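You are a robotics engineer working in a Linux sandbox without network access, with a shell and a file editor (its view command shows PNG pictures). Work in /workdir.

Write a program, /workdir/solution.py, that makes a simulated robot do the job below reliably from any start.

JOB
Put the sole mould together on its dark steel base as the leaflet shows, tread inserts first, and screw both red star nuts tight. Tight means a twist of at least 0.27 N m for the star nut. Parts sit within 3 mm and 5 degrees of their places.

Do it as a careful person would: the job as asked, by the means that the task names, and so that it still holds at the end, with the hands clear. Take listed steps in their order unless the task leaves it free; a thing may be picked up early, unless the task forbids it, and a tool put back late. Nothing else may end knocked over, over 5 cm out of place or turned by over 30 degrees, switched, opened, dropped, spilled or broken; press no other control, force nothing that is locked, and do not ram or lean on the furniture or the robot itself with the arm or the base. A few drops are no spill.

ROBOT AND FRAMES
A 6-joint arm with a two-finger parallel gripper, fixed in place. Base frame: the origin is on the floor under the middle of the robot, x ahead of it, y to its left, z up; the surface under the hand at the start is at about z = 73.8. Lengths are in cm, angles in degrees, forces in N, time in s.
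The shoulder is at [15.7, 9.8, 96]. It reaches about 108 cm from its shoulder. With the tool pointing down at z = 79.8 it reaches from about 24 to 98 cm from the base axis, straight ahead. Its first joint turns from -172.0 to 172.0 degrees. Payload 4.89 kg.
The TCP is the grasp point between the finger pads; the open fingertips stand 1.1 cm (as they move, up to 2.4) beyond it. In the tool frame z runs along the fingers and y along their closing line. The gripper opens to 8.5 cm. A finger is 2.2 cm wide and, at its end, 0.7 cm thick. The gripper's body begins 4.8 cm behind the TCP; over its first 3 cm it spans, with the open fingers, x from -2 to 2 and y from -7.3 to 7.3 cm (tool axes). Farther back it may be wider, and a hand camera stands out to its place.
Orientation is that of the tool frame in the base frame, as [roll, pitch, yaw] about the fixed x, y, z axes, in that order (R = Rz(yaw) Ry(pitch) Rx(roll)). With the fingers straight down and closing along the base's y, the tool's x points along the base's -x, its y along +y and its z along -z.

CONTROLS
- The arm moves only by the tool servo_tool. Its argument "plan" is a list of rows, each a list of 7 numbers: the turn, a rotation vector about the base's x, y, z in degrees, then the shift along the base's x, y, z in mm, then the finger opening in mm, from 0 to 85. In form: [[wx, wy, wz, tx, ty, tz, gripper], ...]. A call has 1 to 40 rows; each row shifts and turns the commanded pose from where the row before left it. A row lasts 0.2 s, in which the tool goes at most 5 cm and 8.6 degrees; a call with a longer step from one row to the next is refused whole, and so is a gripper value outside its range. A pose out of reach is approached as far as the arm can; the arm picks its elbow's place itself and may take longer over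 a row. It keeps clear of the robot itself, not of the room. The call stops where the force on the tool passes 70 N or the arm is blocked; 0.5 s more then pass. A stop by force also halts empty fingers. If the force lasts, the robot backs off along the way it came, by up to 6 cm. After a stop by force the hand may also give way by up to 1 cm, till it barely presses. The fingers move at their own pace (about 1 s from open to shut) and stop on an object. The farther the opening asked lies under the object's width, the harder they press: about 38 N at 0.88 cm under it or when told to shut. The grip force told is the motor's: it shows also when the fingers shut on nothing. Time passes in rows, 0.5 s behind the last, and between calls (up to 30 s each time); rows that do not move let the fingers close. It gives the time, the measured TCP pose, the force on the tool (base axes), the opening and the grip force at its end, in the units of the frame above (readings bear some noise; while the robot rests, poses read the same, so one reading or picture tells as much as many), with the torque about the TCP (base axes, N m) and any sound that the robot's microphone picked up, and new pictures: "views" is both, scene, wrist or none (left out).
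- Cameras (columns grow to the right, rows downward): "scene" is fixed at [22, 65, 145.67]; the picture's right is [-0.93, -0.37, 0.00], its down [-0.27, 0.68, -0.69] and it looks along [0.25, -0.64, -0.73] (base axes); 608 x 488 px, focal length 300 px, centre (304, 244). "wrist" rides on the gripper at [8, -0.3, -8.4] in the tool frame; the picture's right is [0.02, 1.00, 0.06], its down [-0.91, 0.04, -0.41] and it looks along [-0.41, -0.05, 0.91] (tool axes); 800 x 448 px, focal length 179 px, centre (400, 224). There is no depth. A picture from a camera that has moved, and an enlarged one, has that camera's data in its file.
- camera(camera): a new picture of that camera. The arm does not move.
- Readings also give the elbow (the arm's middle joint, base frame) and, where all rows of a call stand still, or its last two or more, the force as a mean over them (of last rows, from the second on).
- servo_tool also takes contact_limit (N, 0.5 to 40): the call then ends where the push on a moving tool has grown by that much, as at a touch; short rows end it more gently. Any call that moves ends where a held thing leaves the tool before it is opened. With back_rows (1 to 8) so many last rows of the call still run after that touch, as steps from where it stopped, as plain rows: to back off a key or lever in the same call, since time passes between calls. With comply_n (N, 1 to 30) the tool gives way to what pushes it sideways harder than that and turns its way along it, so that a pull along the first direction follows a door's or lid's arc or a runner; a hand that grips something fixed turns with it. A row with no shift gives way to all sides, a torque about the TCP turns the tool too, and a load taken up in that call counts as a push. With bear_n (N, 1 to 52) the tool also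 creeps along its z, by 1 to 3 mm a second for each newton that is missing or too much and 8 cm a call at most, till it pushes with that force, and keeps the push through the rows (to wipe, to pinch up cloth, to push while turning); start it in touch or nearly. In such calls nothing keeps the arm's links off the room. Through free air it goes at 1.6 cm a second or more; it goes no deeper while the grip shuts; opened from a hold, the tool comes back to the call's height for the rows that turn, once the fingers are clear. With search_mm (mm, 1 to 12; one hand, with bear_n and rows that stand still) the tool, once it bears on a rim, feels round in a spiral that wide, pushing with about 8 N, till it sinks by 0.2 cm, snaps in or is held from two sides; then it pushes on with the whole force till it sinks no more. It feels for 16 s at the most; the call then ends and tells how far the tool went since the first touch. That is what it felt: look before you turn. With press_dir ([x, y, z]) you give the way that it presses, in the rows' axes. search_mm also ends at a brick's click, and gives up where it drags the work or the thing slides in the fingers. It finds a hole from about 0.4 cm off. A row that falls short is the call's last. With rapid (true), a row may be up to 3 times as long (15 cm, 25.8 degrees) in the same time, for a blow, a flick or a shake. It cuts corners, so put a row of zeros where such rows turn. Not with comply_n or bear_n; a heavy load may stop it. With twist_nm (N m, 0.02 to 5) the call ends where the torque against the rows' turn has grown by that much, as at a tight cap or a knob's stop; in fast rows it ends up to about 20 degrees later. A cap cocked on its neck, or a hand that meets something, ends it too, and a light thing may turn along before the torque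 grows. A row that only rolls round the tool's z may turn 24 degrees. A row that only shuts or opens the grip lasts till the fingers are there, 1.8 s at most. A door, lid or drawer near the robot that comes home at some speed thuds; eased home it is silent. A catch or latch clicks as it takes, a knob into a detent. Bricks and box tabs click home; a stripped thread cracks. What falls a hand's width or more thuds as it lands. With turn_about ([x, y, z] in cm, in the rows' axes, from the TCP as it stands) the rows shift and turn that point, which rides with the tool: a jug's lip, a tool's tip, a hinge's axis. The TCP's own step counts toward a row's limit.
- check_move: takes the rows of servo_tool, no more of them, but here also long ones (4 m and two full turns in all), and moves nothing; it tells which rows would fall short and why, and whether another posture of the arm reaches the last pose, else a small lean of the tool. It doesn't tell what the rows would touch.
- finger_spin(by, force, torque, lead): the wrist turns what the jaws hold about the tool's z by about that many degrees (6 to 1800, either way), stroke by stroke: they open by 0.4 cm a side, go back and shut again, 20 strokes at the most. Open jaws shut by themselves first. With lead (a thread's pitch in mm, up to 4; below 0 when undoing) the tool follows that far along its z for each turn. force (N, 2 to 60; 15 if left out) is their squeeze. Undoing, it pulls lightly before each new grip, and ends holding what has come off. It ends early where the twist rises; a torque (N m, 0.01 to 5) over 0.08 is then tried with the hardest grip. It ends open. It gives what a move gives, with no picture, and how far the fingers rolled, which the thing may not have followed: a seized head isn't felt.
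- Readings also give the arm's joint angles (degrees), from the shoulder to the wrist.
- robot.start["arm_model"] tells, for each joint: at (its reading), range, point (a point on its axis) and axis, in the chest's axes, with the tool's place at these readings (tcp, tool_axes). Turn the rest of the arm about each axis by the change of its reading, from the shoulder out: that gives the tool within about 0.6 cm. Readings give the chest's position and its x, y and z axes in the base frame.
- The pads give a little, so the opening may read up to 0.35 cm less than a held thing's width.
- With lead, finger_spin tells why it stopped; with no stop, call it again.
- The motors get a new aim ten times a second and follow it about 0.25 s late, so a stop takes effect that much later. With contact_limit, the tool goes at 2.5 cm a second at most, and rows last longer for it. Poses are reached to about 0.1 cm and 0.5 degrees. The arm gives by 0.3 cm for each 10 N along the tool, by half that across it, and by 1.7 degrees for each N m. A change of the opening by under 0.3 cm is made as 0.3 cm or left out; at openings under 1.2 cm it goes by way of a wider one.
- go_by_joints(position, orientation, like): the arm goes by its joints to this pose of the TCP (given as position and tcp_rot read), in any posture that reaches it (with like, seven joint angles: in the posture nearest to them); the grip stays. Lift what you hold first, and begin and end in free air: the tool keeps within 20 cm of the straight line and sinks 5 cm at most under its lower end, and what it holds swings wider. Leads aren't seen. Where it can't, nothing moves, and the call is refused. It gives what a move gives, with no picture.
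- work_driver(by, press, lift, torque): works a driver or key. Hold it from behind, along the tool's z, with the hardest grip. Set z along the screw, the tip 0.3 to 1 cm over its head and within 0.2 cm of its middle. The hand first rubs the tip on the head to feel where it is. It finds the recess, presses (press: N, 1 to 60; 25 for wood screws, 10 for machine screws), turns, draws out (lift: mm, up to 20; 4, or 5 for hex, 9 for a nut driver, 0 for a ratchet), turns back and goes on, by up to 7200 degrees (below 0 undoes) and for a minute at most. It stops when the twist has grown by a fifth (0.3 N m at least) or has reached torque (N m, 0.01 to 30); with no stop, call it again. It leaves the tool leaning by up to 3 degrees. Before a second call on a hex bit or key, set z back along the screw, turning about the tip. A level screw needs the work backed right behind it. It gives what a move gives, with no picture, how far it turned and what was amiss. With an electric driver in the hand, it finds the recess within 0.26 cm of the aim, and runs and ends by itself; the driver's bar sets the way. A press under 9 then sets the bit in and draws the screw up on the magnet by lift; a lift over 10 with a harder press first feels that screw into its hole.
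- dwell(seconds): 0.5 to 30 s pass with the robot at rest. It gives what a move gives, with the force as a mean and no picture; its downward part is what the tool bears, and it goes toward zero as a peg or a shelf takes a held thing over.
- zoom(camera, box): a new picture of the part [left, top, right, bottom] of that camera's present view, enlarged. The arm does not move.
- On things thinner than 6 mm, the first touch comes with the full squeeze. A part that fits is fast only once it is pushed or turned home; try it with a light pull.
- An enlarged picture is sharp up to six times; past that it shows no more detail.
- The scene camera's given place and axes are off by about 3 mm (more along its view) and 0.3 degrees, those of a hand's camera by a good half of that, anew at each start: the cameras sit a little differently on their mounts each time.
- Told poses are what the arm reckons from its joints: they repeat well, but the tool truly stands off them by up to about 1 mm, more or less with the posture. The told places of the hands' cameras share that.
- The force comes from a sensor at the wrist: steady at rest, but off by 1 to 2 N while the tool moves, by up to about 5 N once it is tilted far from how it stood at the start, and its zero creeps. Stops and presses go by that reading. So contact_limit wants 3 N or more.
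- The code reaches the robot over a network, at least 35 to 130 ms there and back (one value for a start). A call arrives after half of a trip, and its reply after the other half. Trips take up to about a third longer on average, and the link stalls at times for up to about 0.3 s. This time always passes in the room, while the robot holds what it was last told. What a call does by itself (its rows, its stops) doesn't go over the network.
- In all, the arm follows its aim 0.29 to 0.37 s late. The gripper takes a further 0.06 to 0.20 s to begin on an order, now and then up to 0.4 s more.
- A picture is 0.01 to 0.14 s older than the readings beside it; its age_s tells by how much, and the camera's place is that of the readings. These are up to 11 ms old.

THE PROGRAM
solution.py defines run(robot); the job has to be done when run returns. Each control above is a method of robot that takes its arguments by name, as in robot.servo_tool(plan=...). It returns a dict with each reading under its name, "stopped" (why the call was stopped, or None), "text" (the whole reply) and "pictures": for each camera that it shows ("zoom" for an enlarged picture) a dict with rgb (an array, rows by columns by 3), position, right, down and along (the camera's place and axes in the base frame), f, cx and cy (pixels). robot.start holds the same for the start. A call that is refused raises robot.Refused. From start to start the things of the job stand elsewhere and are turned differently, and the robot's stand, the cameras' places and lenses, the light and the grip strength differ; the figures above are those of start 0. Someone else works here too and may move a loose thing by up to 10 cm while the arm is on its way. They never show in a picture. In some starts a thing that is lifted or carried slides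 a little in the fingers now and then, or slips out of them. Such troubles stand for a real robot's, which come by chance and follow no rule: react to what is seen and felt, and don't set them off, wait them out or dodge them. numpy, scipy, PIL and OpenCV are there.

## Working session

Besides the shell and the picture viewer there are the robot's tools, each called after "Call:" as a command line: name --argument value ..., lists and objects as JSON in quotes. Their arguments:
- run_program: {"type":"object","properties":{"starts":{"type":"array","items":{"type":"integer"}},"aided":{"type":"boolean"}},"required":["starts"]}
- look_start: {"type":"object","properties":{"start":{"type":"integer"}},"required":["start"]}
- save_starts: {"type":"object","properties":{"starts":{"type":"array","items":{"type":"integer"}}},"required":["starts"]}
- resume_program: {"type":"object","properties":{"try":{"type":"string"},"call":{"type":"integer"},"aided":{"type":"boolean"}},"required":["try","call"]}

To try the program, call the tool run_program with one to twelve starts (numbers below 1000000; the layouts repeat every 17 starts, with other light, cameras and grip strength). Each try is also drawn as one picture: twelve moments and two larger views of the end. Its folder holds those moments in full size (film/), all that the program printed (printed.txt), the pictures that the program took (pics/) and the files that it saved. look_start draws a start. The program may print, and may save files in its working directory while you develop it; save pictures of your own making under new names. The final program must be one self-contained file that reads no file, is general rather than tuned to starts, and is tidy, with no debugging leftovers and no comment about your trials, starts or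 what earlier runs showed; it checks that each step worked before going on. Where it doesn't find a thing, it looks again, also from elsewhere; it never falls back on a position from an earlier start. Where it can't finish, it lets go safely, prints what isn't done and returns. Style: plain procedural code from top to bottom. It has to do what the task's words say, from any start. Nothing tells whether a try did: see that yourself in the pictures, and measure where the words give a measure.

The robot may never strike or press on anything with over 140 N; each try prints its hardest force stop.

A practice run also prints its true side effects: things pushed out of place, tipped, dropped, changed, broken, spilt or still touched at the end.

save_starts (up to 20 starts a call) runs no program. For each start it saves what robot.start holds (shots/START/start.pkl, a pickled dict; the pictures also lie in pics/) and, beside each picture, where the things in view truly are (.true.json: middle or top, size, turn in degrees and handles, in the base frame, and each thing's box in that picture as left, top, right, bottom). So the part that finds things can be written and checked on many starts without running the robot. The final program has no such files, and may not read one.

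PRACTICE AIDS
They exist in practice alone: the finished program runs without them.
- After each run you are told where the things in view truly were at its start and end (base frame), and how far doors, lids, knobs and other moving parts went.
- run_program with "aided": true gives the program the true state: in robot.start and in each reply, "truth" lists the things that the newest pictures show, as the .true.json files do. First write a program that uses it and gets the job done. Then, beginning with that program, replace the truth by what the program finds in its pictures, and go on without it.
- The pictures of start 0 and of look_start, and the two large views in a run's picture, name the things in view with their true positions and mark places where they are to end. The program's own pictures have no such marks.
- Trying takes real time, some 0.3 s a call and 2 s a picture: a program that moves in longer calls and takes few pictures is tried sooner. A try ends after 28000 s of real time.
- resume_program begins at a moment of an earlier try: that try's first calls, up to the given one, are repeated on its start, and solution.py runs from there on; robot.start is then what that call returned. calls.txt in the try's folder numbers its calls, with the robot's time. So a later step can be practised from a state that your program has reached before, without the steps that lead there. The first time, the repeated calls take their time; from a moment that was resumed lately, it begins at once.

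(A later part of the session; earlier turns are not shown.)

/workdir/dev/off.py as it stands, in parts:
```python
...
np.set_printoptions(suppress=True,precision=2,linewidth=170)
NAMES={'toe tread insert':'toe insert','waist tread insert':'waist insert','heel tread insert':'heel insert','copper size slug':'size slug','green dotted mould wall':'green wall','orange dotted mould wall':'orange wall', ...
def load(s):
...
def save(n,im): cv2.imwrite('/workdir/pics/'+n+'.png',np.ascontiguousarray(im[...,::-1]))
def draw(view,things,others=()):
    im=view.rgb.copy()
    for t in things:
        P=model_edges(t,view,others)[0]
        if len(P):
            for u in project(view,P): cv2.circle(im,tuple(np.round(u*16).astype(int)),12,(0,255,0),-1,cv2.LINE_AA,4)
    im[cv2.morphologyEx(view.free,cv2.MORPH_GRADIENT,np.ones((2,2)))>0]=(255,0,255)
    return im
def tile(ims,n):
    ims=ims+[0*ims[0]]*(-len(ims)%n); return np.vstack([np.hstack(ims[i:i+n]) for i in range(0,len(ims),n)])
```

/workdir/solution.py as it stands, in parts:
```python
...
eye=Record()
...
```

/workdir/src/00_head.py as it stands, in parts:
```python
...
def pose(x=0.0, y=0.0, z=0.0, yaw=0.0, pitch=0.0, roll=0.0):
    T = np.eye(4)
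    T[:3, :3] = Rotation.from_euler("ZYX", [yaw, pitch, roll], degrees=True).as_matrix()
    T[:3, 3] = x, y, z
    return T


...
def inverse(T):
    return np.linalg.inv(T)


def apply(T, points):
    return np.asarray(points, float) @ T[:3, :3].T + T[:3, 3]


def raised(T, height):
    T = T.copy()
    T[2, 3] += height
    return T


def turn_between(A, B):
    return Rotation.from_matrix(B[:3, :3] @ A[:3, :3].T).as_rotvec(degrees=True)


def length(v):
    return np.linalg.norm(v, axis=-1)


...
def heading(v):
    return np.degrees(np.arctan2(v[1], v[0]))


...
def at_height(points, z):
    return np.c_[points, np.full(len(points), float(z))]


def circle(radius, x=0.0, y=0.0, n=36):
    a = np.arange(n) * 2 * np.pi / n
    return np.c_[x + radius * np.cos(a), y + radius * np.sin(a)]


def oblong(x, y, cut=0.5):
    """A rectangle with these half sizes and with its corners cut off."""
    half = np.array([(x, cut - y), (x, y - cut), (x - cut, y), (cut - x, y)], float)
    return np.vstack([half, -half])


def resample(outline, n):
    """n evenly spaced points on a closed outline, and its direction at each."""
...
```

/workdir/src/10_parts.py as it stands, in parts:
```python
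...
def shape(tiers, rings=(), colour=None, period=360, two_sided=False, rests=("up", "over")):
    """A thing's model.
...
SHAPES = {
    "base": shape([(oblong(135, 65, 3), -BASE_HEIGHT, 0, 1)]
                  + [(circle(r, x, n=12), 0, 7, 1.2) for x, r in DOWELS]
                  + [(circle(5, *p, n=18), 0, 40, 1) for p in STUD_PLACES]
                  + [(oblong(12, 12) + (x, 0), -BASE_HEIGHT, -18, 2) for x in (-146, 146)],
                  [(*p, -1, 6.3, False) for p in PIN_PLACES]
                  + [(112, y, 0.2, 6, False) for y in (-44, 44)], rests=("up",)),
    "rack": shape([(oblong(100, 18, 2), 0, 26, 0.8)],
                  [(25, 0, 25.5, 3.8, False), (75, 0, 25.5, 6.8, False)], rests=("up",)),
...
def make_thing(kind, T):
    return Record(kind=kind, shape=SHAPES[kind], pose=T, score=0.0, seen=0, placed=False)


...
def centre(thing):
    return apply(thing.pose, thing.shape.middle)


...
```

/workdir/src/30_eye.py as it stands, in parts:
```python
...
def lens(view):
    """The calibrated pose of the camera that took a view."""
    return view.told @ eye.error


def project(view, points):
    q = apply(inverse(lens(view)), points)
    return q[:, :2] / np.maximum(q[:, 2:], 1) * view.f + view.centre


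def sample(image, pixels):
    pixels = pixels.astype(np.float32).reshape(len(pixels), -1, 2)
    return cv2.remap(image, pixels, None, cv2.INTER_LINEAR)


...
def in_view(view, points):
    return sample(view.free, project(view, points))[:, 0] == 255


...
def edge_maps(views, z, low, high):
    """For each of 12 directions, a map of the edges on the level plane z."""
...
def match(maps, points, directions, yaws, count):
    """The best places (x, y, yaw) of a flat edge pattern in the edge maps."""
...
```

View /workdir/start0/pics/000_scene.png

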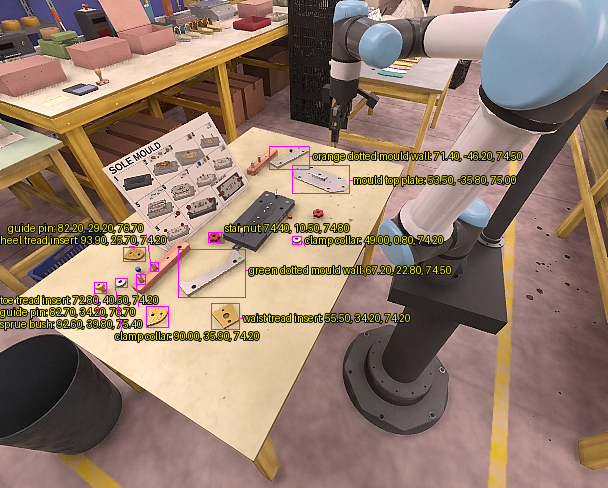

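View /workdir/pics/a.png

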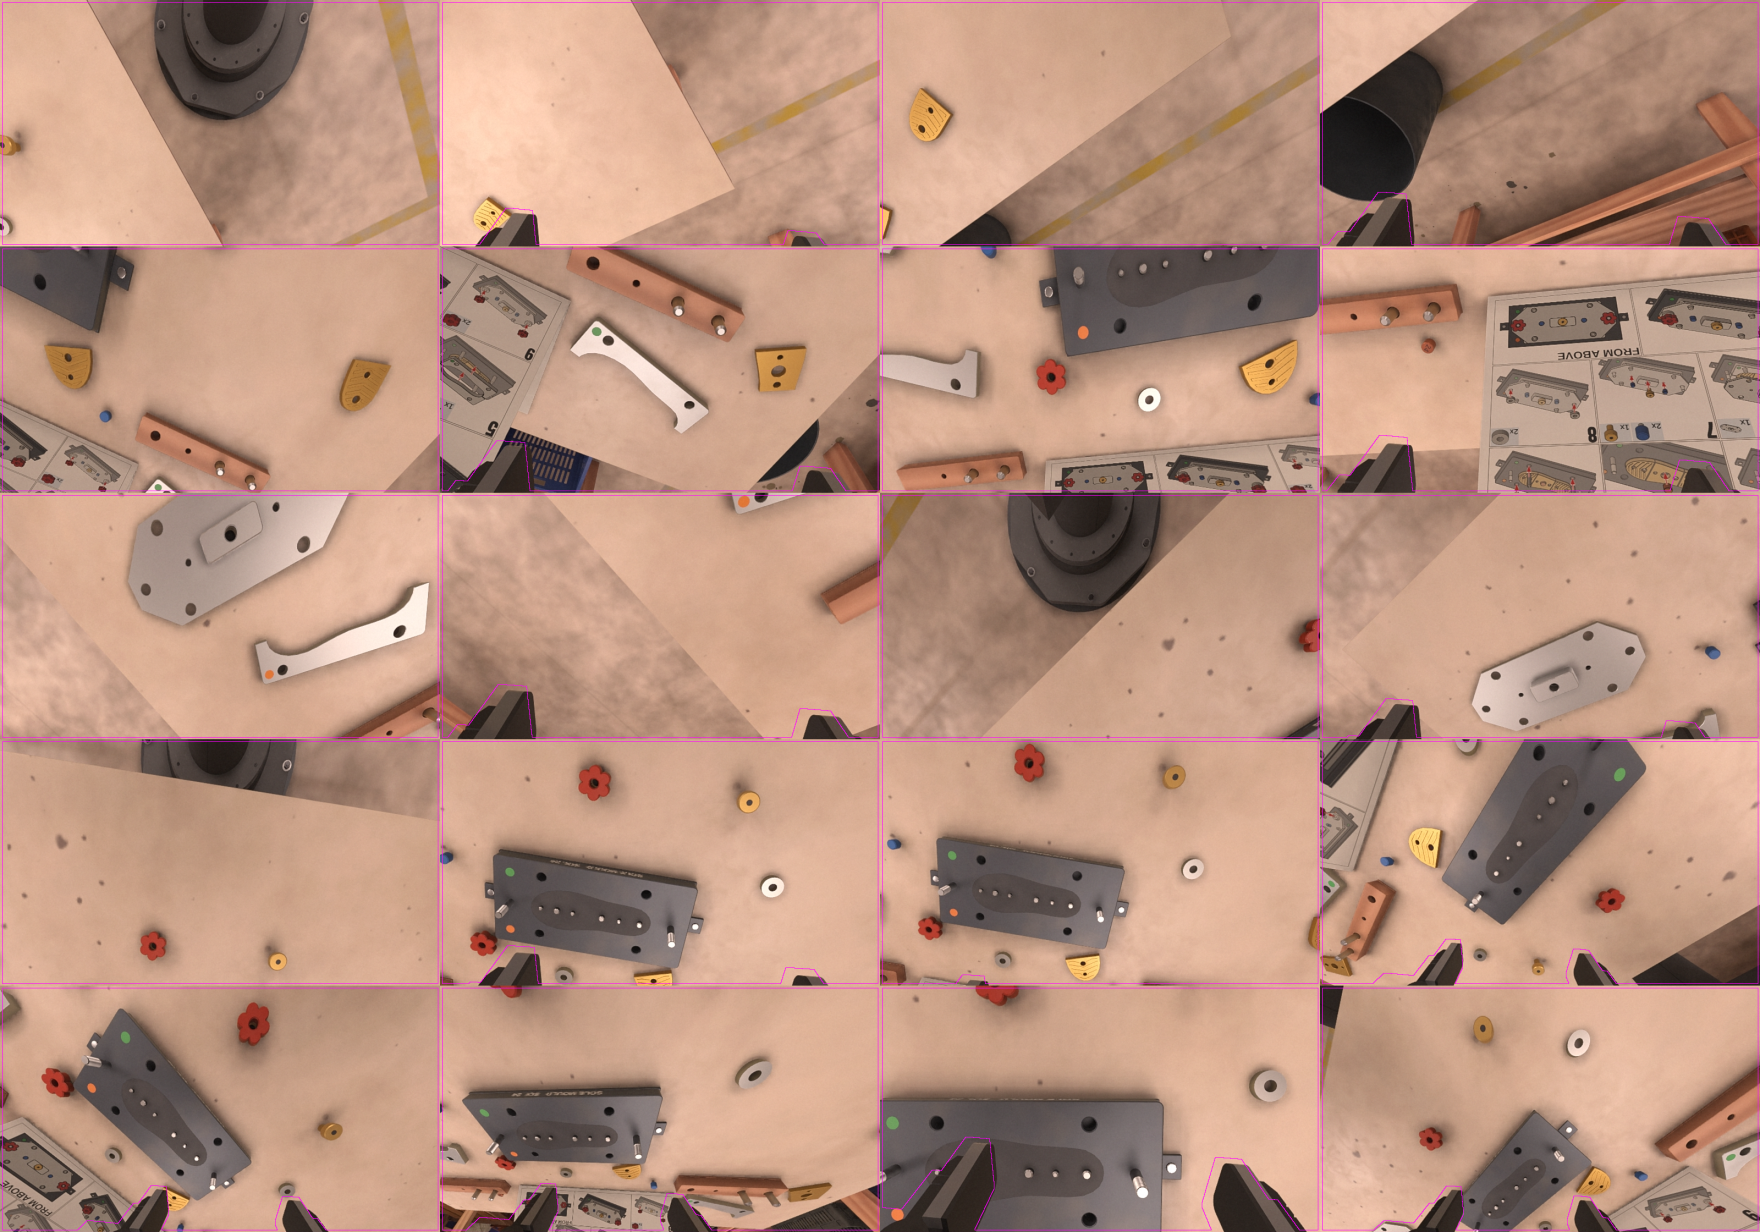

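```bash
cd /workdir && grep -l leaflet shots/*/pics/*.true.json | head -40; python - <<'E'
import json,glob
for f in sorted(glob.glob('/workdir/shots/*/pics/*.true.json')):
    d=json.load(open(f))
    L=d if isinstance(d,list) else d.get('things',d)
    for t in L:
        if 'leaflet' in t['name'] or 'base' in t['name']: print(f.split('/')[3],t)
E
cat shots/5/pics/000_scene.true.json | head -c 900
```

```text
{"time_s": 0.0, "things": [{"name": "toe tread insert", "centre": [69.5, 10.5, 73.5], "size": [4.7, 5.9, 0.9], "yaw": -149.0, "tilt": 0, "foot_top_z": [73.1, 74.0], "box": [238, 180, 252, 188]}, {"name": "waist tread insert", "centre": [45.3, 10.6, 73.5], "size": [5.9, 5.9, 0.9], "yaw": 42.0, "tilt": 0, "foot_top_z": [73.1, 74.0], "box": [184, 214, 204, 230]}, {"name": "heel tread insert", "centre": [49.3, 44.1, 73.5], "size": [5.5, 4.5, 0.9], "yaw": -136.0, "tilt": 0, "foot_top_z": [73.1, 74.0], "box": [137, 175, 152, 186]}, {"name": "green dotted mould wall", "centre": [71.9, -41.3, 73.8], "size": [19.6, 5.5, 1.4], "yaw": 60.0, "tilt": 0, "foot_top_z": [73.1, 74.5], "box": [347, 216, 400, 268]}, {"name": "orange dotted mould wall", "centre": [51.8, 22.0, 73.8], "size": [19.6, 5.5, 1.4], "yaw": 5.0, "tilt": 0, "foot_top_z": [73.1, 74.5], "box": [159, 180, 212, 218]}, {"name": "mould top
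```

```bash
cd /workdir && cat > dev/t2.py <<'E'
from off import *
def base_pattern():
    s=SHAPES['base']; P=[resample(s.tiers[0].outline,36)]+[resample(circle(r,x,y),5) for x,y,z,r,_ in s.rings]
    return np.vstack([p for p,t in P]),np.vstack([t for p,t in P])
ims=[];R={}
for s in range(17):
    V,T=load(s); v=V['first'][0]; t0=time.time(); C=[]
    low,high=np.array([350,-350]),np.array([900,350])
    for z in (750,756,762,768,774):
        M=edge_maps([v],z,low,high)
        for x,y,yaw,sc in match(M,*base_pattern(),np.arange(0,360,1),1): C.append((sc,pose(x+low[0],y+low[1],z,yaw)))
    sc,B=max(C,key=lambda c:c[0]); b=fit(make_thing('base',B),[v],(5,5,10,.01,.01,5))
    t1=time.time()
    b2=fit(b,V['cal']+[v],(9,9,10,.01,.01,5),span=4,calibrate=True)
    e1=eye.error.copy()
    b3=fit(b2,V['cal']+[v],(9,9,10,.01,.01,5),span=1.5,calibrate=True)
    tz=np.median([t['c'][2]-t['size'][2]*5 for t in T if t['kind'] in('collar','green wall','orange wall','top plate','size slug','heel insert','toe insert','waist insert')])
    print(s,round(sc,2),round(b.score,2),b.pose[:3,3],round(b3.score,2),b2.pose[:3,3],b3.pose[:3,3],round(heading(b3.pose[:,0]),2),'true top',round(tz+24,1),eye.error[:3,3],turn_between(np.eye(4),eye.error),round(t1-t0,1),round(time.time()-t1,1))
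    R[s]=(b3.pose,eye.error.copy())
    if s in(3,12): ims+=[draw(w,[b3]) for w in V['cal'][1:4]]
pickle.dump(R,open('/workdir/dev/bases.pkl','wb'))
save('a',tile(ims,2))
E
python dev/t2.py
```

```text
0 0.98 0.56 [642.42 -35.8  762.98] 0.69 [642.37 -35.71 761.41] [642.37 -35.7  761.4 ] -95.83 true top 761.5 [-0.58  0.53  1.97] [ 0.16  0.1  -0.07] 1.0 0.4
1 0.97 0.64 [ 574.66 -103.85  761.8 ] 0.73 [ 576.75 -102.91  761.9 ] [ 576.76 -102.91  761.91] -87.5 true top 762.5 [-0.56  1.53 -0.46] [-0.15  0.21  0.13] 1.0 0.4
2 0.82 0.72 [ 542.04 -156.15  768.56] 0.72 [ 543.41 -158.48  768.02] [ 543.42 -158.46  768.04] -91.16 true top 768.5 [-2.09  1.74  0.96] [0.08 0.01 0.01] 1.0 0.4
3 1.0 0.62 [565.84 -65.86 771.85] 0.75 [564.79 -66.95 772.62] [564.8  -66.95 772.64] -90.93 true top 772.5 [-1.36  0.11 -1.32] [ 0.12  0.09 -0.03] 1.0 0.4
4 0.99 0.63 [ 596.32 -120.95  766.59] 0.74 [ 596.04 -120.92  764.7 ] [ 596.04 -120.91  764.68] -96.83 true top 764.5 [-0.45 -1.15  1.15] [-0.04  0.05  0.11] 1.0 0.4
5 0.98 0.58 [655.52 -53.58 753.01] 0.64 [654.18 -53.99 755.13] [654.18 -53.98 755.17] -92.24 true top 754.5 [-1.35  0.7  -2.94] [ 0.14  0.15 -0.04] 1.0 0.4
6 1.0 0.57 [633.07  75.31 776.68] 0.69 [631.55  72.58 773.95] [631.53  72.58 773.92] -86.8 true top 773.5 [-3.23 -0.92  1.76] [ 0.21  0.03 -0.05] 0.9 0.4
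7 0.99 0.68 [ 610.33 -132.16  767.63] 0.71 [ 611.03 -132.38  766.74] [ 611.08 -132.35  766.75] -89.31 true top 766.5 [-1.87  1.63  0.36] [0.18 0.25 0.05] 0.9 0.4
8 0.98 0.55 [558.9   53.66 760.48] 0.66 [557.92  51.66 761.79] [557.9   51.63 761.8 ] -87.32 true top 762.5 [-1.68 -0.84 -2.05] [-0.11  0.07 -0.26] 1.0 0.4
9 0.96 0.59 [541.18 -66.73 761.18] 0.73 [539.52 -69.26 760.62] [539.51 -69.24 760.61] -90.5 true top 761.5 [-0.81 -0.89  0.48] [ 0.16 -0.25  0.04] 1.0 0.4
10 0.99 0.52 [660.68  43.02 753.41] 0.62 [661.34  42.56 754.49] [661.34  42.55 754.51] -87.26 true top 754.5 [-1.46  0.4   0.21] [-0.12  0.09  0.19] 1.0 0.4
11 0.98 0.59 [551.93  97.16 764.81] 0.69 [551.21  94.38 764.33] [551.19  94.36 764.36] -83.42 true top 764.5 [-1.46  0.14 -0.93] [ 0.07 -0.17 -0.16] 1.0 0.4
12 0.99 0.53 [662.41 -80.87 753.77] 0.67 [662.9  -83.29 754.59] [662.89 -83.29 754.58] -96.27 true top 754.5 [-2.37  0.9   1.03] [ 0.04 -0.12  0.1 ] 1.0 0.4
13 0.98 0.54 [583.15 -75.25 751.58] 0.67 [583.26 -74.4  754.99] [583.25 -74.37 755.06] -86.97 true top 755.5 [-0.37  2.3  -1.7 ] [0.06 0.04 0.15] 1.0 0.4
14 1.0 0.6 [601.62   4.45 762.93] 0.7 [602.52   2.74 764.09] [602.52   2.74 764.13] -87.63 true top 762.5 [-0.88  2.81 -0.6 ] [ 0.19 -0.11  0.06] 1.0 0.4
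15 0.98 0.64 [665.7  -75.71 765.08] 0.72 [665.36 -78.17 767.56] [665.35 -78.18 767.61] -93.0 true top 767.5 [-1.03  1.58 -1.73] [ 0.13 -0.2   0.04] 1.0 0.4
16 0.99 0.52 [562.45 -42.07 761.7 ] 0.67 [559.29 -42.88 757.85] [559.28 -42.86 757.81] -91.11 true top 758.5 [-1.25 -1.49  2.62] [0.37 0.07 0.21] 1.0 0.4
```

View /workdir/pics/a.png

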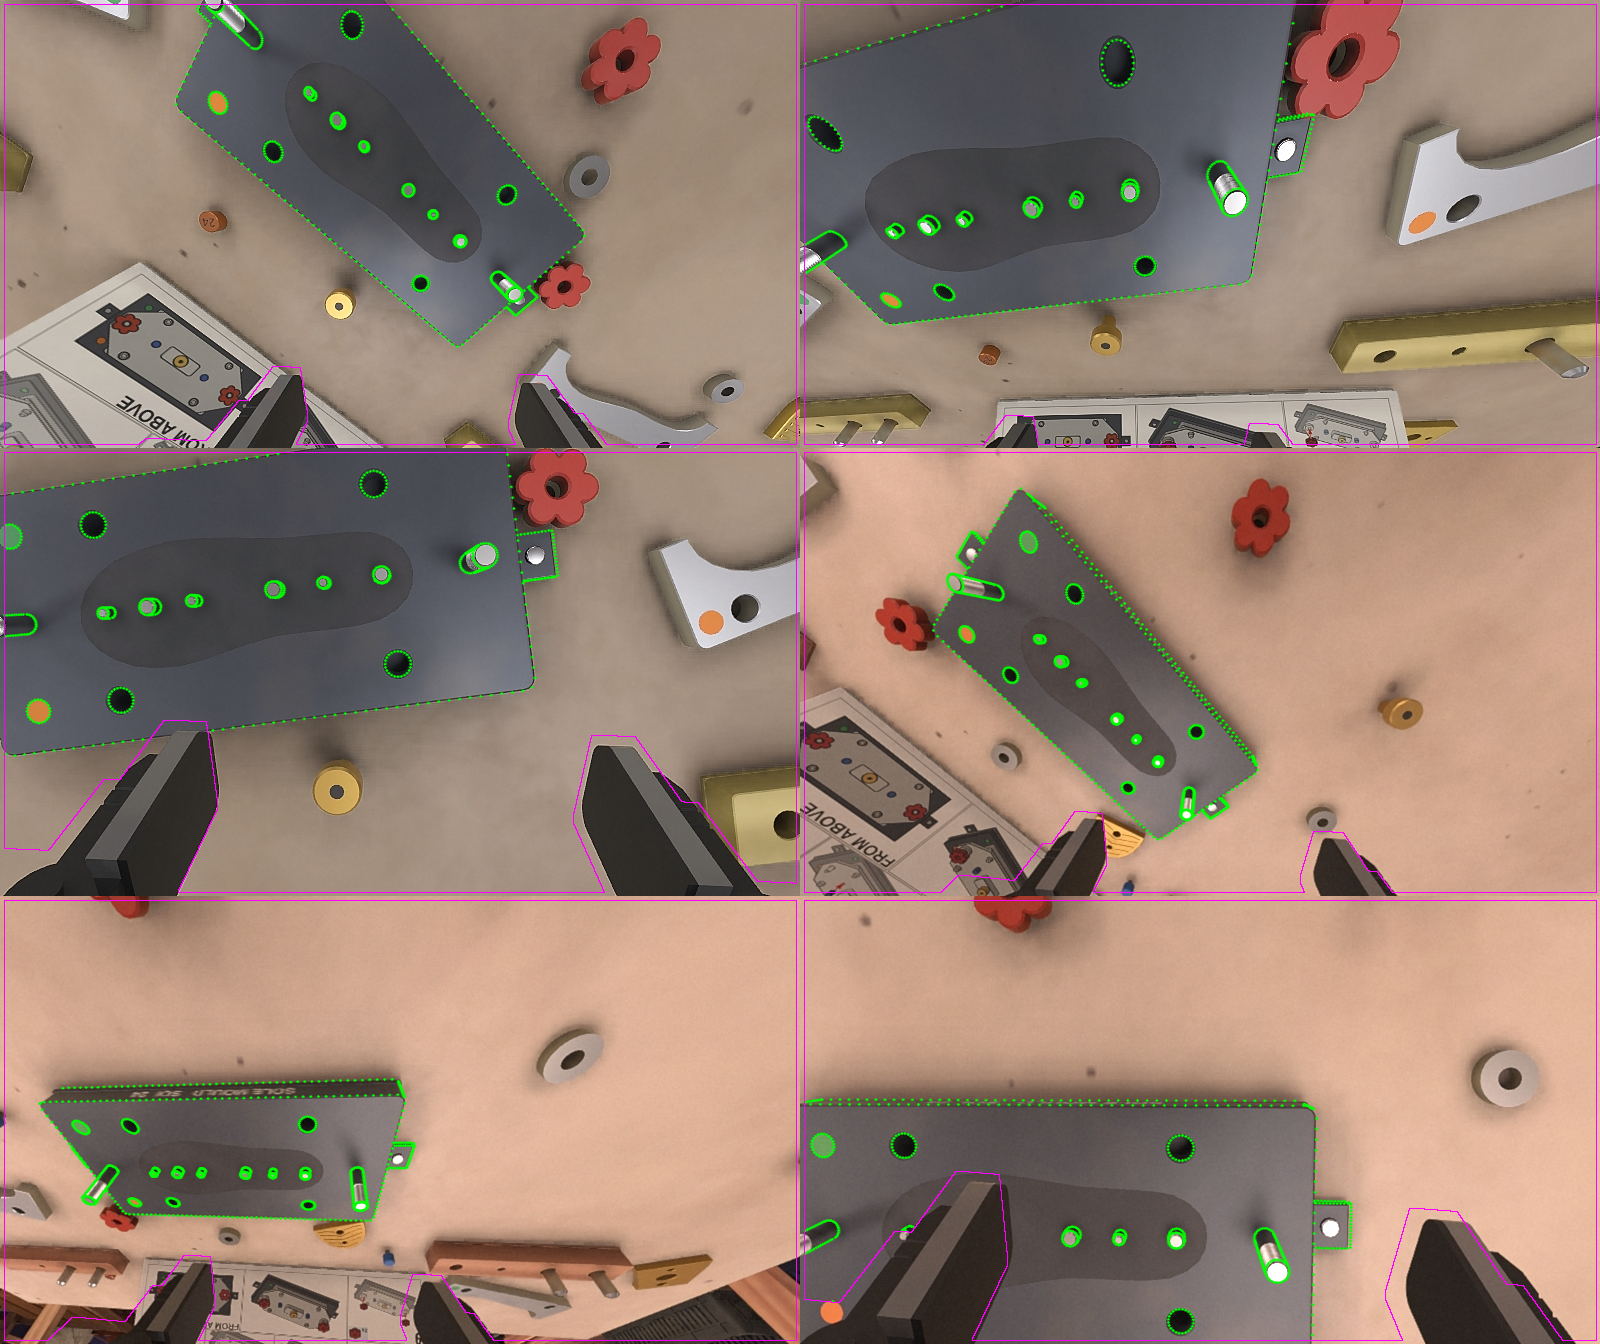

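```bash
cd /workdir && python - <<'E'
import sys; sys.path.insert(0,'dev')
from off import *
for s in range(17):
    L=pickle.load(open(glob.glob(f'/workdir/runs/00[89]_start{s}/log.pkl')[0],'rb'))
    for v in L:
        for t in v['truth'] or []:
            if NAMES.get(t['name'],t['name']) not in SHAPES: print(s,t)
E
```

```text
2 {'name': 'mould leaflet', 'centre': [86.6, -19.2, 87.7], 'size': [42.0, 19.3, 26.5], 'yaw': -91.0, 'tilt': 0, 'foot_top_z': [74.4, 100.9]}
```

```bash
cd /workdir && cat >> dev/off.py <<'E'
def setup(s):
    V,T=load(s); B,eye.error=pickle.load(open('/workdir/dev/bases.pkl','rb'))[s]
    return V,T,make_thing('base',B)
E
cat > dev/t3.py <<'E'
from off import *
SHAPES['leaflet']=shape([(oblong(210,148.5)+(0,148.5),-3,0,0)])
LF={2:(866,-192,-91),5:(954,-26,-88),8:(873,65,-89),10:(976,58,-87),11:(834,122,-86),13:(896,-59,-87),15:(933,-86,-90),16:(842,-23,-91)}
ims=[]
for s,(x,y,yaw) in LF.items():
    V,T,b=setup(s); F=pose(x,y,b.pose[2,3]-24,yaw)
    l=make_thing('leaflet',F@pose(0,-96,4,roll=60)); W=V['survey']+V['cal']
    l=fit(l,W,(9,9,9,5,5,5),span=12); l=fit(l,W,(9,9,9,5,5,5),span=4)
    R=inverse(F)@l.pose; print(s,l.score,R[:3,3],Rotation.from_matrix(R[:3,:3]).as_euler('ZYX',degrees=True))
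    if s in(11,16): ims+=[draw(w,[l]) for w in (W[4],W[5],W[7])]
save('a',tile(ims,2))
E
python dev/t3.py
```

```text
2 0.8278688524590164 [  1.45 -96.86   4.61] [ 0.27  0.08 60.1 ]
5 0.9548387096774194 [  0.22 -96.07   5.04] [-0.03 -0.13 60.55]
8 0.9401709401709402 [  0.43 -96.82   4.94] [ 0.23 -0.01 60.1 ]
10 0.9131274131274131 [  0.16 -97.61   4.94] [-0.07  0.17 60.32]
11 0.9132492113564669 [  1.25 -96.71   5.55] [ 0.49  0.01 60.17]
13 0.8867562380038387 [ -1.55 -95.69   5.29] [-0.09 -0.05 60.67]
15 0.881578947368421 [  0.81 -96.65   5.3 ] [-0.02  0.02 59.89]
16 0.718381112984823 [ -0.09 -94.74   5.53] [-0.57 -0.04 60.23]
```

View /workdir/pics/a.png

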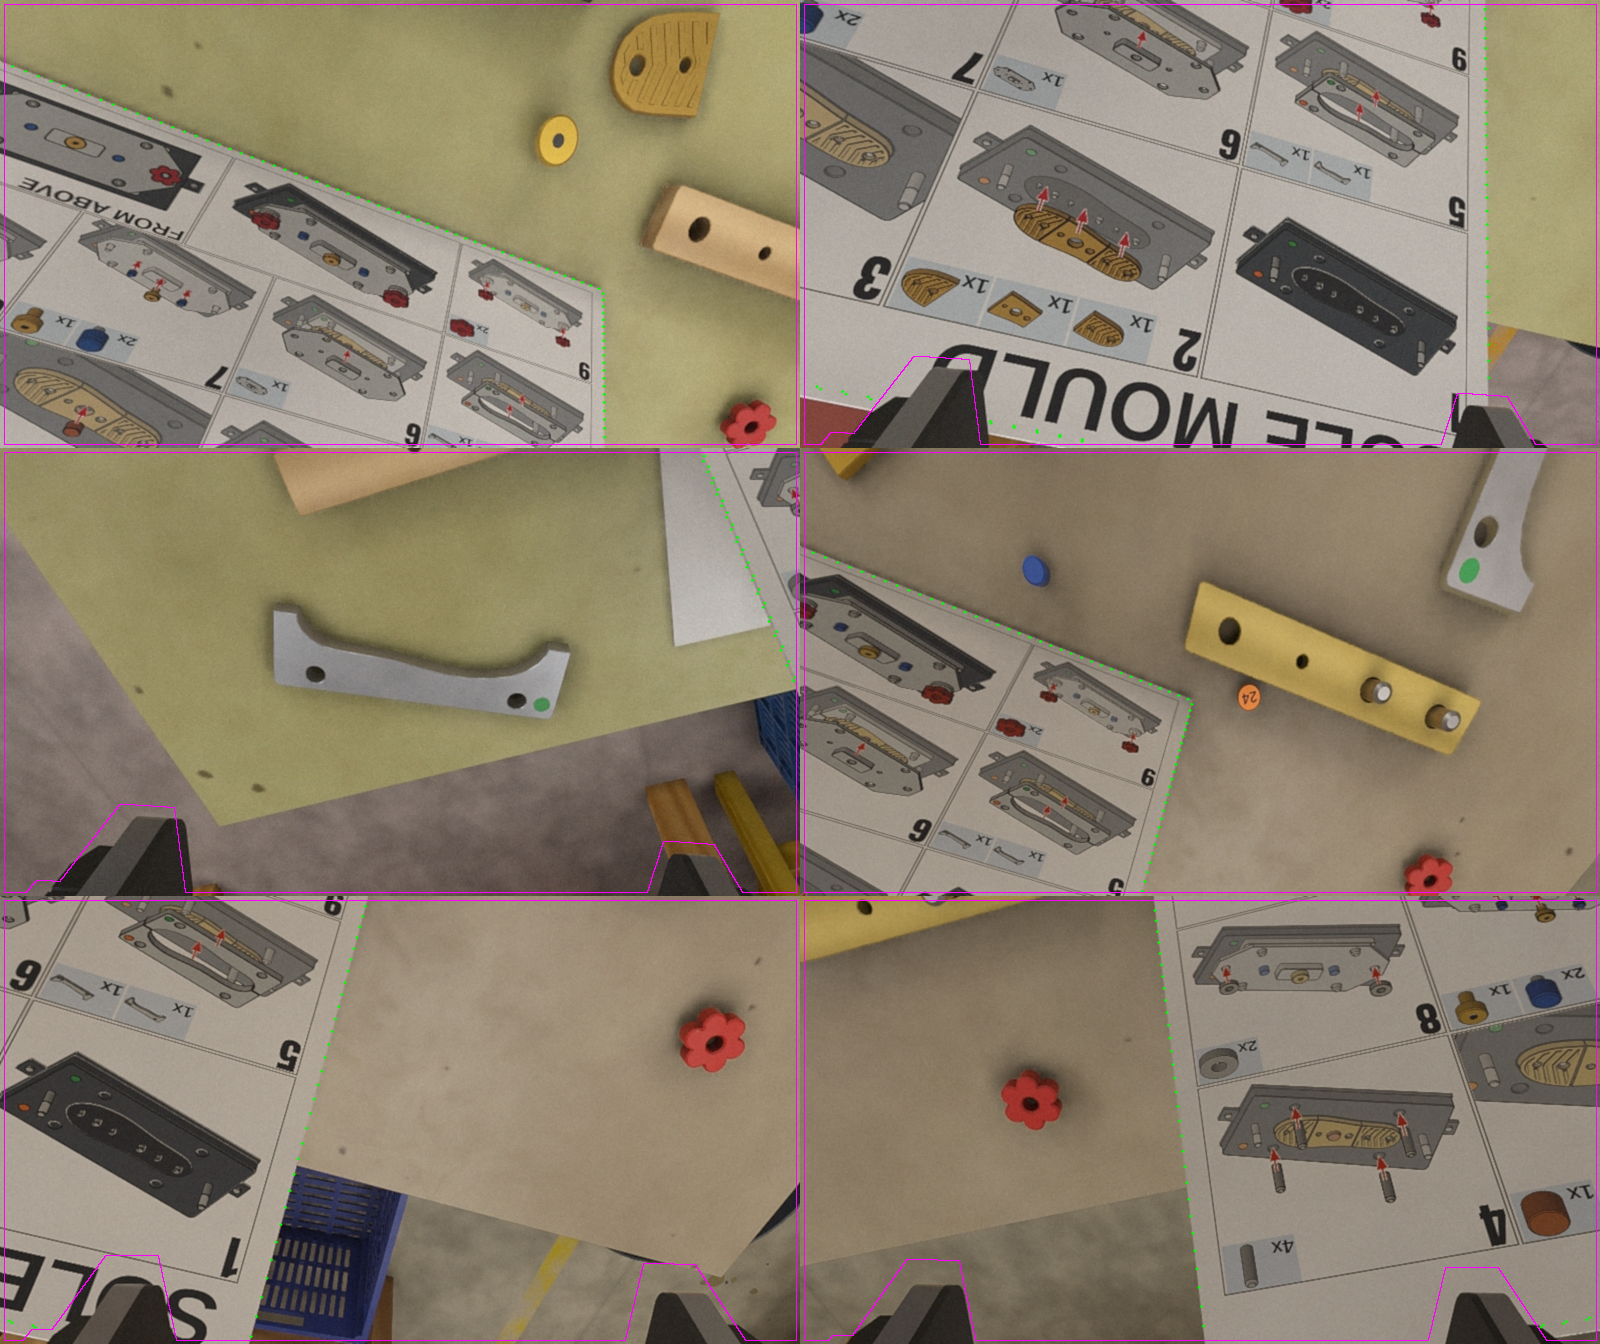

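```bash
cd /workdir && python - <<'E'
import re
p='src/10_parts.py'; s=open(p).read()
s=s.replace('''    "rack": shape(''','''    "leaflet": shape([(oblong(210, 150) + (0, 150), -3, 0, 0)]),
    "rack": shape(''')
open(p,'w').write(s)
E
cat > src/40_find.py <<'E'

# ---------------------------------------------------------------- finding things

bench = Record(level=None, base=None, leaflet=None, things=[])
BENCH_LOW, BENCH_HIGH = np.array([200, -760]), np.array([1120, 760])


def lying(kind, rest):
    """The pose of a thing that rests in this way on the level 0, centred on the origin."""
    form = SHAPES[kind]
    T = pose(pitch={"up": 0, "side": 90, "over": 180}[rest]) @ pose(*-form.middle)
    heights = {"up": form.middle[2], "side": form.radius, "over": form.height - form.middle[2]}
    return raised(T, heights[rest])


def pattern(kind, rest):
    """The height, points and directions of the edges that a resting thing shows from above."""
    form, T = SHAPES[kind], lying(kind, rest)
    body = form.tiers[0]
    if rest == "side":
        level = form.radius
        outlines = [oblong((t.high - t.low) / 2, t.outline.max())
                    + ((t.high + t.low) / 2 - form.middle[2], 0) for t in form.tiers]
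    else:
        face = body.high if rest == "up" else body.low
        level = apply(T, [0, 0, face])[2]
        outlines = [body.outline] + [circle(r, x, y) for x, y, z, r, through in form.rings
                                     if through or abs(z - face) < 1.5]
        outlines = [apply(T, at_height(o, face))[:, :2] for o in outlines]
    weights = np.sqrt([length(np.ptp(o, axis=0)) for o in outlines])
    edges = [resample(o, int(n)) for o, n in zip(outlines, 63 * weights / weights.sum())]
    return level, np.vstack([p for p, _ in edges]), np.vstack([t for _, t in edges])


def nearest_views(views, thing, count=2):
    """The views that show the thing's body best."""
    body = thing.shape.tiers[0]
    rim = apply(thing.pose, at_height(body.rim[0], body.high))
    shares = [in_view(v, rim).mean() / length(lens(v)[:3, 3] - centre(thing)) for v in views]
    return [views[i] for i in np.argsort(shares)[::-1][:count] if shares[i] > 0]


def colour_of(thing, view):
    """Hue, saturation and value of the thing's body in a view."""
    body = thing.shape.tiers[0]
    rim, along = body.rim
    inside = rim + 3 * np.c_[-along[:, 1], along[:, 0]]
    height = (body.low + body.high) / 2 + thing.pose[2, 2] * (body.high - body.low) / 2
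    points = apply(thing.pose, at_height(inside, height))
    points = points[in_view(view, points)]
    if not len(points):
        return 0, 0, 0
    rgb = np.median(sample(view.rgb, project(view, points)), 0)
    return cv2.cvtColor(rgb[None].astype(np.float32), cv2.COLOR_RGB2HSV)[0, 0]


def find_leaflet(views):
    """The leaflet, found by its lower edge behind the base."""
    low = bench.base.pose[:2, 3] + (90, -350)
    maps = edge_maps(views, bench.level + 5, low, low + (300, 700))
    line = np.c_[np.linspace(-208, 208, 63), np.zeros(63)]
    guesses = []
    for x, y, yaw, _ in match(maps, line, np.tile((1, 0), (63, 1)), np.arange(-110, -70, 0.3), 3):
        for along in range(-24, 25, 8):
            T = pose(*low + (x, y), bench.level + 5, yaw) @ pose(along, roll=60)
            guesses.append(fit(make_thing("leaflet", T), views, (9, 9, 0.01, 0.01, 0.01, 5), span=8))
    return max(guesses, key=lambda guess: guess.score)


def mask_leaflet(view):
    board = apply(bench.leaflet.pose, at_height(resample(oblong(213, 153) + (0, 150), 400)[0], 0))
    board = board[apply(inverse(lens(view)), board)[:, 2] > 10]
    if len(board) > 2:
        cv2.fillConvexPoly(view.free, cv2.convexHull(project(view, board).astype(np.int32)), 0)


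def candidates(kind, rest, views, low, high, maps, count):
    level, points, directions = pattern(kind, rest)
    level = 2 * round(level / 2)
    if level not in maps:
        maps[level] = edge_maps(views, bench.level + level, low, high)
    period = 360 if rest == "side" else SHAPES[kind].period
    yaws = np.arange(0, max(period, 1), min(10, 90 / length(points).max()))
    found = []
    for x, y, yaw, m in match(maps[level], points, directions, yaws, count):
        thing = make_thing(kind, pose(*low + (x, y), bench.level, yaw) @ lying(kind, rest))
        best = nearest_views(views, thing)
        thing = fit(thing, best, RESTING)
        thing.m = m
        thing.rest = rest
        thing.hsv = colour_of(thing, best[0]) if best else (0, 0, 0)
        found.append(thing)
    return found
E
cat >> dev/off.py <<'E'
import json
def truth(s):
    V,T=load(s)
    for f in glob.glob(f'/workdir/shots/{s}/pics/*.true.json')+glob.glob(f'/workdir/shots/{s+17}/pics/*.true.json')+glob.glob(f'/workdir/shots/{s+34}/pics/*.true.json'):
        for t in json.load(open(f))['things']:
            t['kind']=NAMES.get(t['name'],t['name']); t['c']=np.array(t['centre'])*10
            if not any(u['kind']==t['kind'] and length((u['c']-t['c'])[:2])<35 for u in T): t['far']=1; T.append(t)
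    return T
E
cat > dev/t4.py <<'E'
from off import *
R={}
for s in map(int,sys.argv[2:]):
    V,T,b=setup(s); bench.base=b; bench.level=b.pose[2,3]-24; W=V['survey']; t0=time.time()
    bench.leaflet=l=find_leaflet(W[4:8])
    print(s,'leaflet',round(l.score,2),(l.pose@pose(roll=-60)@pose(0,96.5))[:3,3],round(heading(l.pose[:,0]),1),round(time.time()-t0,1))
    for v in W: mask_leaflet(v)
    maps={}; C=[]
    for k,f in SHAPES.items():
        if k in('base','leaflet'): continue
        for r in f.rests: C+=candidates(k,r,W,BENCH_LOW,BENCH_HIGH,maps,12 if f.radius<15 else 4)
    print('  time',round(time.time()-t0,1),len(C),len(maps))
    R[s]=[dict(kind=c.kind,rest=c.rest,pose=c.pose,c=centre(c),m=c.m,score=c.score,seen=c.seen,hsv=c.hsv) for c in C],l.pose
pickle.dump(R,open('/workdir/dev/cand%s.pkl'%sys.argv[1],'wb'))
E
(python dev/t4.py a 0 1 2 3 4 5 6 7 8 > /tmp/a.txt &  python dev/t4.py b 9 10 11 12 13 14 15 16 > /tmp/b.txt; wait; cat /tmp/a.txt /tmp/b.txt)
```

```text
0 leaflet 0.78 [903.34 -12.01 742.4 ] -98.0 0.4
  time 11.6 198 9
1 leaflet 0.92 [878.39 -83.23 742.91] -91.1 0.4
  time 11.7 200 9
2 leaflet 0.81 [ 865.39 -192.92  749.04] -90.6 0.4
  time 11.0 198 9
3 leaflet 0.84 [870.4   12.38 753.64] -94.3 0.5
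  time 11.9 200 9
4 leaflet 0.81 [ 895.33 -266.9   745.68] -96.8 0.4
  time 11.6 200 9
5 leaflet 0.94 [954.45 -26.19 736.17] -88.0 0.5
  time 12.2 199 9
6 leaflet 0.65 [943.47  88.64 754.92] -87.0 0.5
  time 11.5 200 9
7 leaflet 0.97 [ 927.68 -144.98  747.75] -88.5 0.5
  time 11.1 199 9
8 leaflet 0.92 [872.87  64.94 742.8 ] -88.8 0.4
  time 11.2 199 9
9 leaflet 0.96 [ 857.91 -104.79  741.61] -90.6 0.4
  time 12.0 197 9
10 leaflet 0.81 [971.67  56.86 735.51] -87.1 0.5
  time 12.0 200 9
11 leaflet 0.48 [843.93  -6.12 745.36] -85.5 0.4
  time 11.6 199 9
12 leaflet 0.9 [959.69 -92.77 735.58] -97.3 0.5
  time 11.9 200 9
13 leaflet 0.82 [896.78 -57.89 736.06] -87.1 0.5
  time 11.7 198 9
14 leaflet 0.76 [913.04  15.09 745.13] -87.6 0.5
  time 12.2 200 9
15 leaflet 0.78 [930.05 -86.11 748.61] -89.9 0.4
  time 11.6 200 9
16 leaflet 0.77 [843.71 -23.8  738.81] -91.3 0.5
  time 11.5 200 9
```

```bash
cd /workdir && cat > dev/t5.py <<'E'
from off import *
R={**pickle.load(open('/workdir/dev/canda.pkl','rb')),**pickle.load(open('/workdir/dev/candb.pkl','rb'))}
TT={s:truth(s) for s in R}; pickle.dump(TT,open('/workdir/dev/truth.pkl','wb'))
N={'rack':2,'vent pin':2,'collar':2,'star nut':2}
print({t['kind'] for T in TT.values() for t in T})
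for k in SHAPES:
    if k in('base','leaflet','guide pin'): continue
    tp=[];fp=[];miss=[]
    for s,(C,l) in R.items():
        T=[t for t in TT[s] if t['kind']==k]; c=[c for c in C if c['kind']==k and c['rest']=='up']
        for t in T:
            m=[x for x in c if length((x['c']-t['c'])[:2])<(15 if 'wall' in k else 7)]
            if m: x=max(m,key=lambda x:x['score']); tp.append((x['m'],x['score'],*x['hsv'],s))
            else: miss.append((s,t['c'].round().tolist(),t['tilt']))
        if len(T)==N.get(k,1):
            fp+=[(x['m'],x['score'],*x['hsv'],s) for x in c if all(length((x['c']-t['c'])[:2])>25 for t in T)]
    if not tp: continue
    tp=np.array(tp); fp=np.array(fp)
    print('==',k,len(tp),'miss',miss); print(' min',tp.min(0),'\n med',np.median(tp,0),'\n max',tp.max(0))
    if len(fp): print(' fp',fp[np.argsort(-fp[:,1])[:3]])
E
python dev/t5.py
```

```text
{'orange wall', 'guide pin', 'star nut', 'vent pin', 'toe insert', 'waist insert', 'collar', 'leaflet', 'heel insert', 'size slug', 'sprue bush', 'green wall', 'top plate'}
== heel insert 17 miss []
 min [  0.98   0.54  32.14   0.42 123.5    0.  ] 
 med [  1.     0.85  40.34   0.62 203.     8.  ] 
 max [  1.     0.96  53.86   0.7  255.    16.  ]
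 fp [[  0.71   0.5   42.72   0.52 175.5   14.  ]
 [  0.71   0.47  33.91   0.55 209.    14.  ]
 [  0.7    0.46  42.04   0.53 158.5   15.  ]]
== waist insert 17 miss []
 min [  0.97   0.65  32.6    0.34 128.     0.  ] 
 med [  1.     0.89  42.72   0.61 200.     8.  ] 
 max [  1.     0.96  59.29   0.68 255.    16.  ]
 fp [[  0.58   0.47  45.33   0.47 192.     1.  ]
 [  0.61   0.46  32.39   0.64 177.    12.  ]
 [  0.64   0.41  30.79   0.46 166.    14.  ]]
== toe insert 17 miss []
 min [  0.99   0.6   32.07   0.46 131.     0.  ] 
 med [  1.     0.78  40.54   0.63 181.     8.  ] 
 max [  1.     0.99  51.28   0.71 254.    16.  ]
 fp [[  0.77   0.55  48.14   0.4  216.     3.  ]
 [  0.72   0.53  32.18   0.65 169.    12.  ]
 [  0.64   0.46  41.27   0.59 159.5   11.  ]]
== size slug 10 miss [(1, [417.0, 347.0, 745.0], 0), (2, [694.0, -348.0, 751.0], 0), (4, [581.0, -330.0, 747.0], 0), (8, [864.0, -259.0, 745.0], 0), (11, [431.0, 443.0, 747.0], 0), (12, [882.0, -382.0, 737.0], 0), (15, [546.0, -173.0, 750.0], 0)]
 min [  1.     0.46  16.27   0.48 181.     0.  ] 
 med [  1.     0.66  24.96   0.61 212.     8.  ] 
 max [  1.     0.93  27.73   0.69 248.5   16.  ]
 fp [[  1.     0.79  48.39   0.13 116.5    7.  ]
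 [  1.     0.62  36.28   0.25  84.5    1.  ]
 [  1.     0.59  28.7    0.17  69.     3.  ]]
== orange wall 17 miss []
 min [  0.98   0.43   0.     0.01 145.5    0.  ] 
 med [  1.     0.69  50.67   0.05 225.     8.  ] 
 max [  1.     0.82 323.08   0.16 250.    16.  ]
 fp [[  0.84   0.66 326.67   0.03 173.     3.  ]
 [  0.75   0.61  19.7    0.14 242.5   12.  ]
 [  0.77   0.57  32.31   0.05 246.    16.  ]]
== green wall 16 miss [(11, [926.0, -254.0, 747.0], 0)]
 min [  0.99   0.55   6.67   0.01 140.     0.  ] 
 med [  1.     0.73  44.18   0.07 192.5    7.5 ] 
 max [  1.     0.92 332.73   0.15 252.    16.  ]
 fp [[  0.78   0.56 259.09   0.07 167.     1.  ]
 [  0.78   0.56 268.42   0.09 209.     2.  ]
 [  0.75   0.55 327.27   0.05 223.     0.  ]]
== top plate 17 miss []
 min [  0.75   0.66   1.4    0.01 145.     0.  ] 
 med [  1.     0.79  52.11   0.06 181.     8.  ] 
 max [  1.     0.93 336.92   0.17 247.5   16.  ]
 fp [[  0.44   0.24  33.     0.17 120.     3.  ]
 [  0.44   0.24  27.27   0.51 195.     6.  ]
 [  0.41   0.24  32.9    0.09 180.5   11.  ]]
== vent pin 5 miss [(0, [728.0, -508.0, 748.0], 0), (0, [880.0, 306.0, 748.0], 0), (1, [582.0, 227.0, 748.0], 0), (2, [775.0, 83.0, 754.0], 0), (2, [666.0, -321.0, 754.0], 0), (3, [667.0, 354.0, 758.0], 0), (3, [663.0, -477.0, 755.0], 90), (4, [733.0, 219.0, 751.0], 0), (4, [702.0, -214.0, 765.0], 0), (5, [543.0, -283.0, 741.0], 0), (5, [720.0, 460.0, 741.0], 0), (6, [565.0, 472.0, 760.0], 180), (6, [700.0, -267.0, 760.0], 0), (7, [658.0, 241.0, 759.0], 0), (7, [680.0, -507.0, 753.0], 0), (8, [742.0, 328.0, 748.0], 0), (8, [802.0, -249.0, 748.0], 0), (9, [781.0, 228.0, 747.0], 0), (10, [655.0, 273.0, 741.0], 0), (10, [860.0, 40.0, 741.0], 0), (11, [489.0, 366.0, 750.0], 0), (11, [541.0, -125.0, 750.0], 0), (12, [834.0, 70.0, 740.0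], 0), (12, [597.0, -281.0, 740.0], 0), (13, [582.0, 415.0, 741.0], 180), (14, [493.0, 85.0, 749.0], 180), (14, [734.0, -44.0, 749.0], 0), (15, [629.0, 174.0, 750.0], 90), (15, [705.0, 182.0, 750.0], 90), (16, [714.0, 78.0, 744.0], 0)]
 min [  1.     0.54 218.03   0.5  143.     1.  ] 
 med [  1.     0.74 219.47   0.59 157.    13.  ] 
 max [  1.     0.85 223.95   0.62 184.    16.  ]
 fp [[ 1.    0.7  39.62  0.33 80.   14.  ]
 [ 1.    0.67 33.33  0.22 81.5   1.  ]
 [ 1.    0.66 32.    0.21 73.    3.  ]]
== sprue bush 17 miss []
 min [  0.9    0.52  33.     0.38 164.     0.  ] 
 med [  1.     0.67  43.28   0.59 218.     8.  ] 
 max [  1.     0.88  60.     0.69 255.    16.  ]
 fp [[  0.71   0.63  56.47   0.4  254.     3.  ]
 [  0.89   0.61 260.     0.01 211.     3.  ]
 [  0.72   0.56  41.84   0.65 233.     4.  ]]
== collar 34 miss []
 min [ 0.99  0.57  0.    0.   95.    0.  ] 
 med [  1.     0.88  46.12   0.07 215.     8.  ] 
 max [  1.     0.98 357.39   0.15 255.    16.  ]
 fp [[  0.78   0.53  37.61   0.58 231.    14.  ]
 [  0.64   0.53  37.4    0.7  209.     6.  ]
 [  0.72   0.52 180.     0.06  89.     7.  ]]
== star nut 18 miss []
 min [  0.9    0.54   0.     0.51 153.     0.  ] 
 med [  0.95   0.75   4.73   0.65 178.5    7.5 ] 
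 max [  0.98   0.83 356.54   0.71 207.    16.  ]
 fp [[  0.63   0.41  41.49   0.6  156.    13.  ]
 [  0.65   0.36  39.82   0.6  183.     5.  ]
 [  0.69   0.34  49.71   0.32 109.     5.  ]]
```

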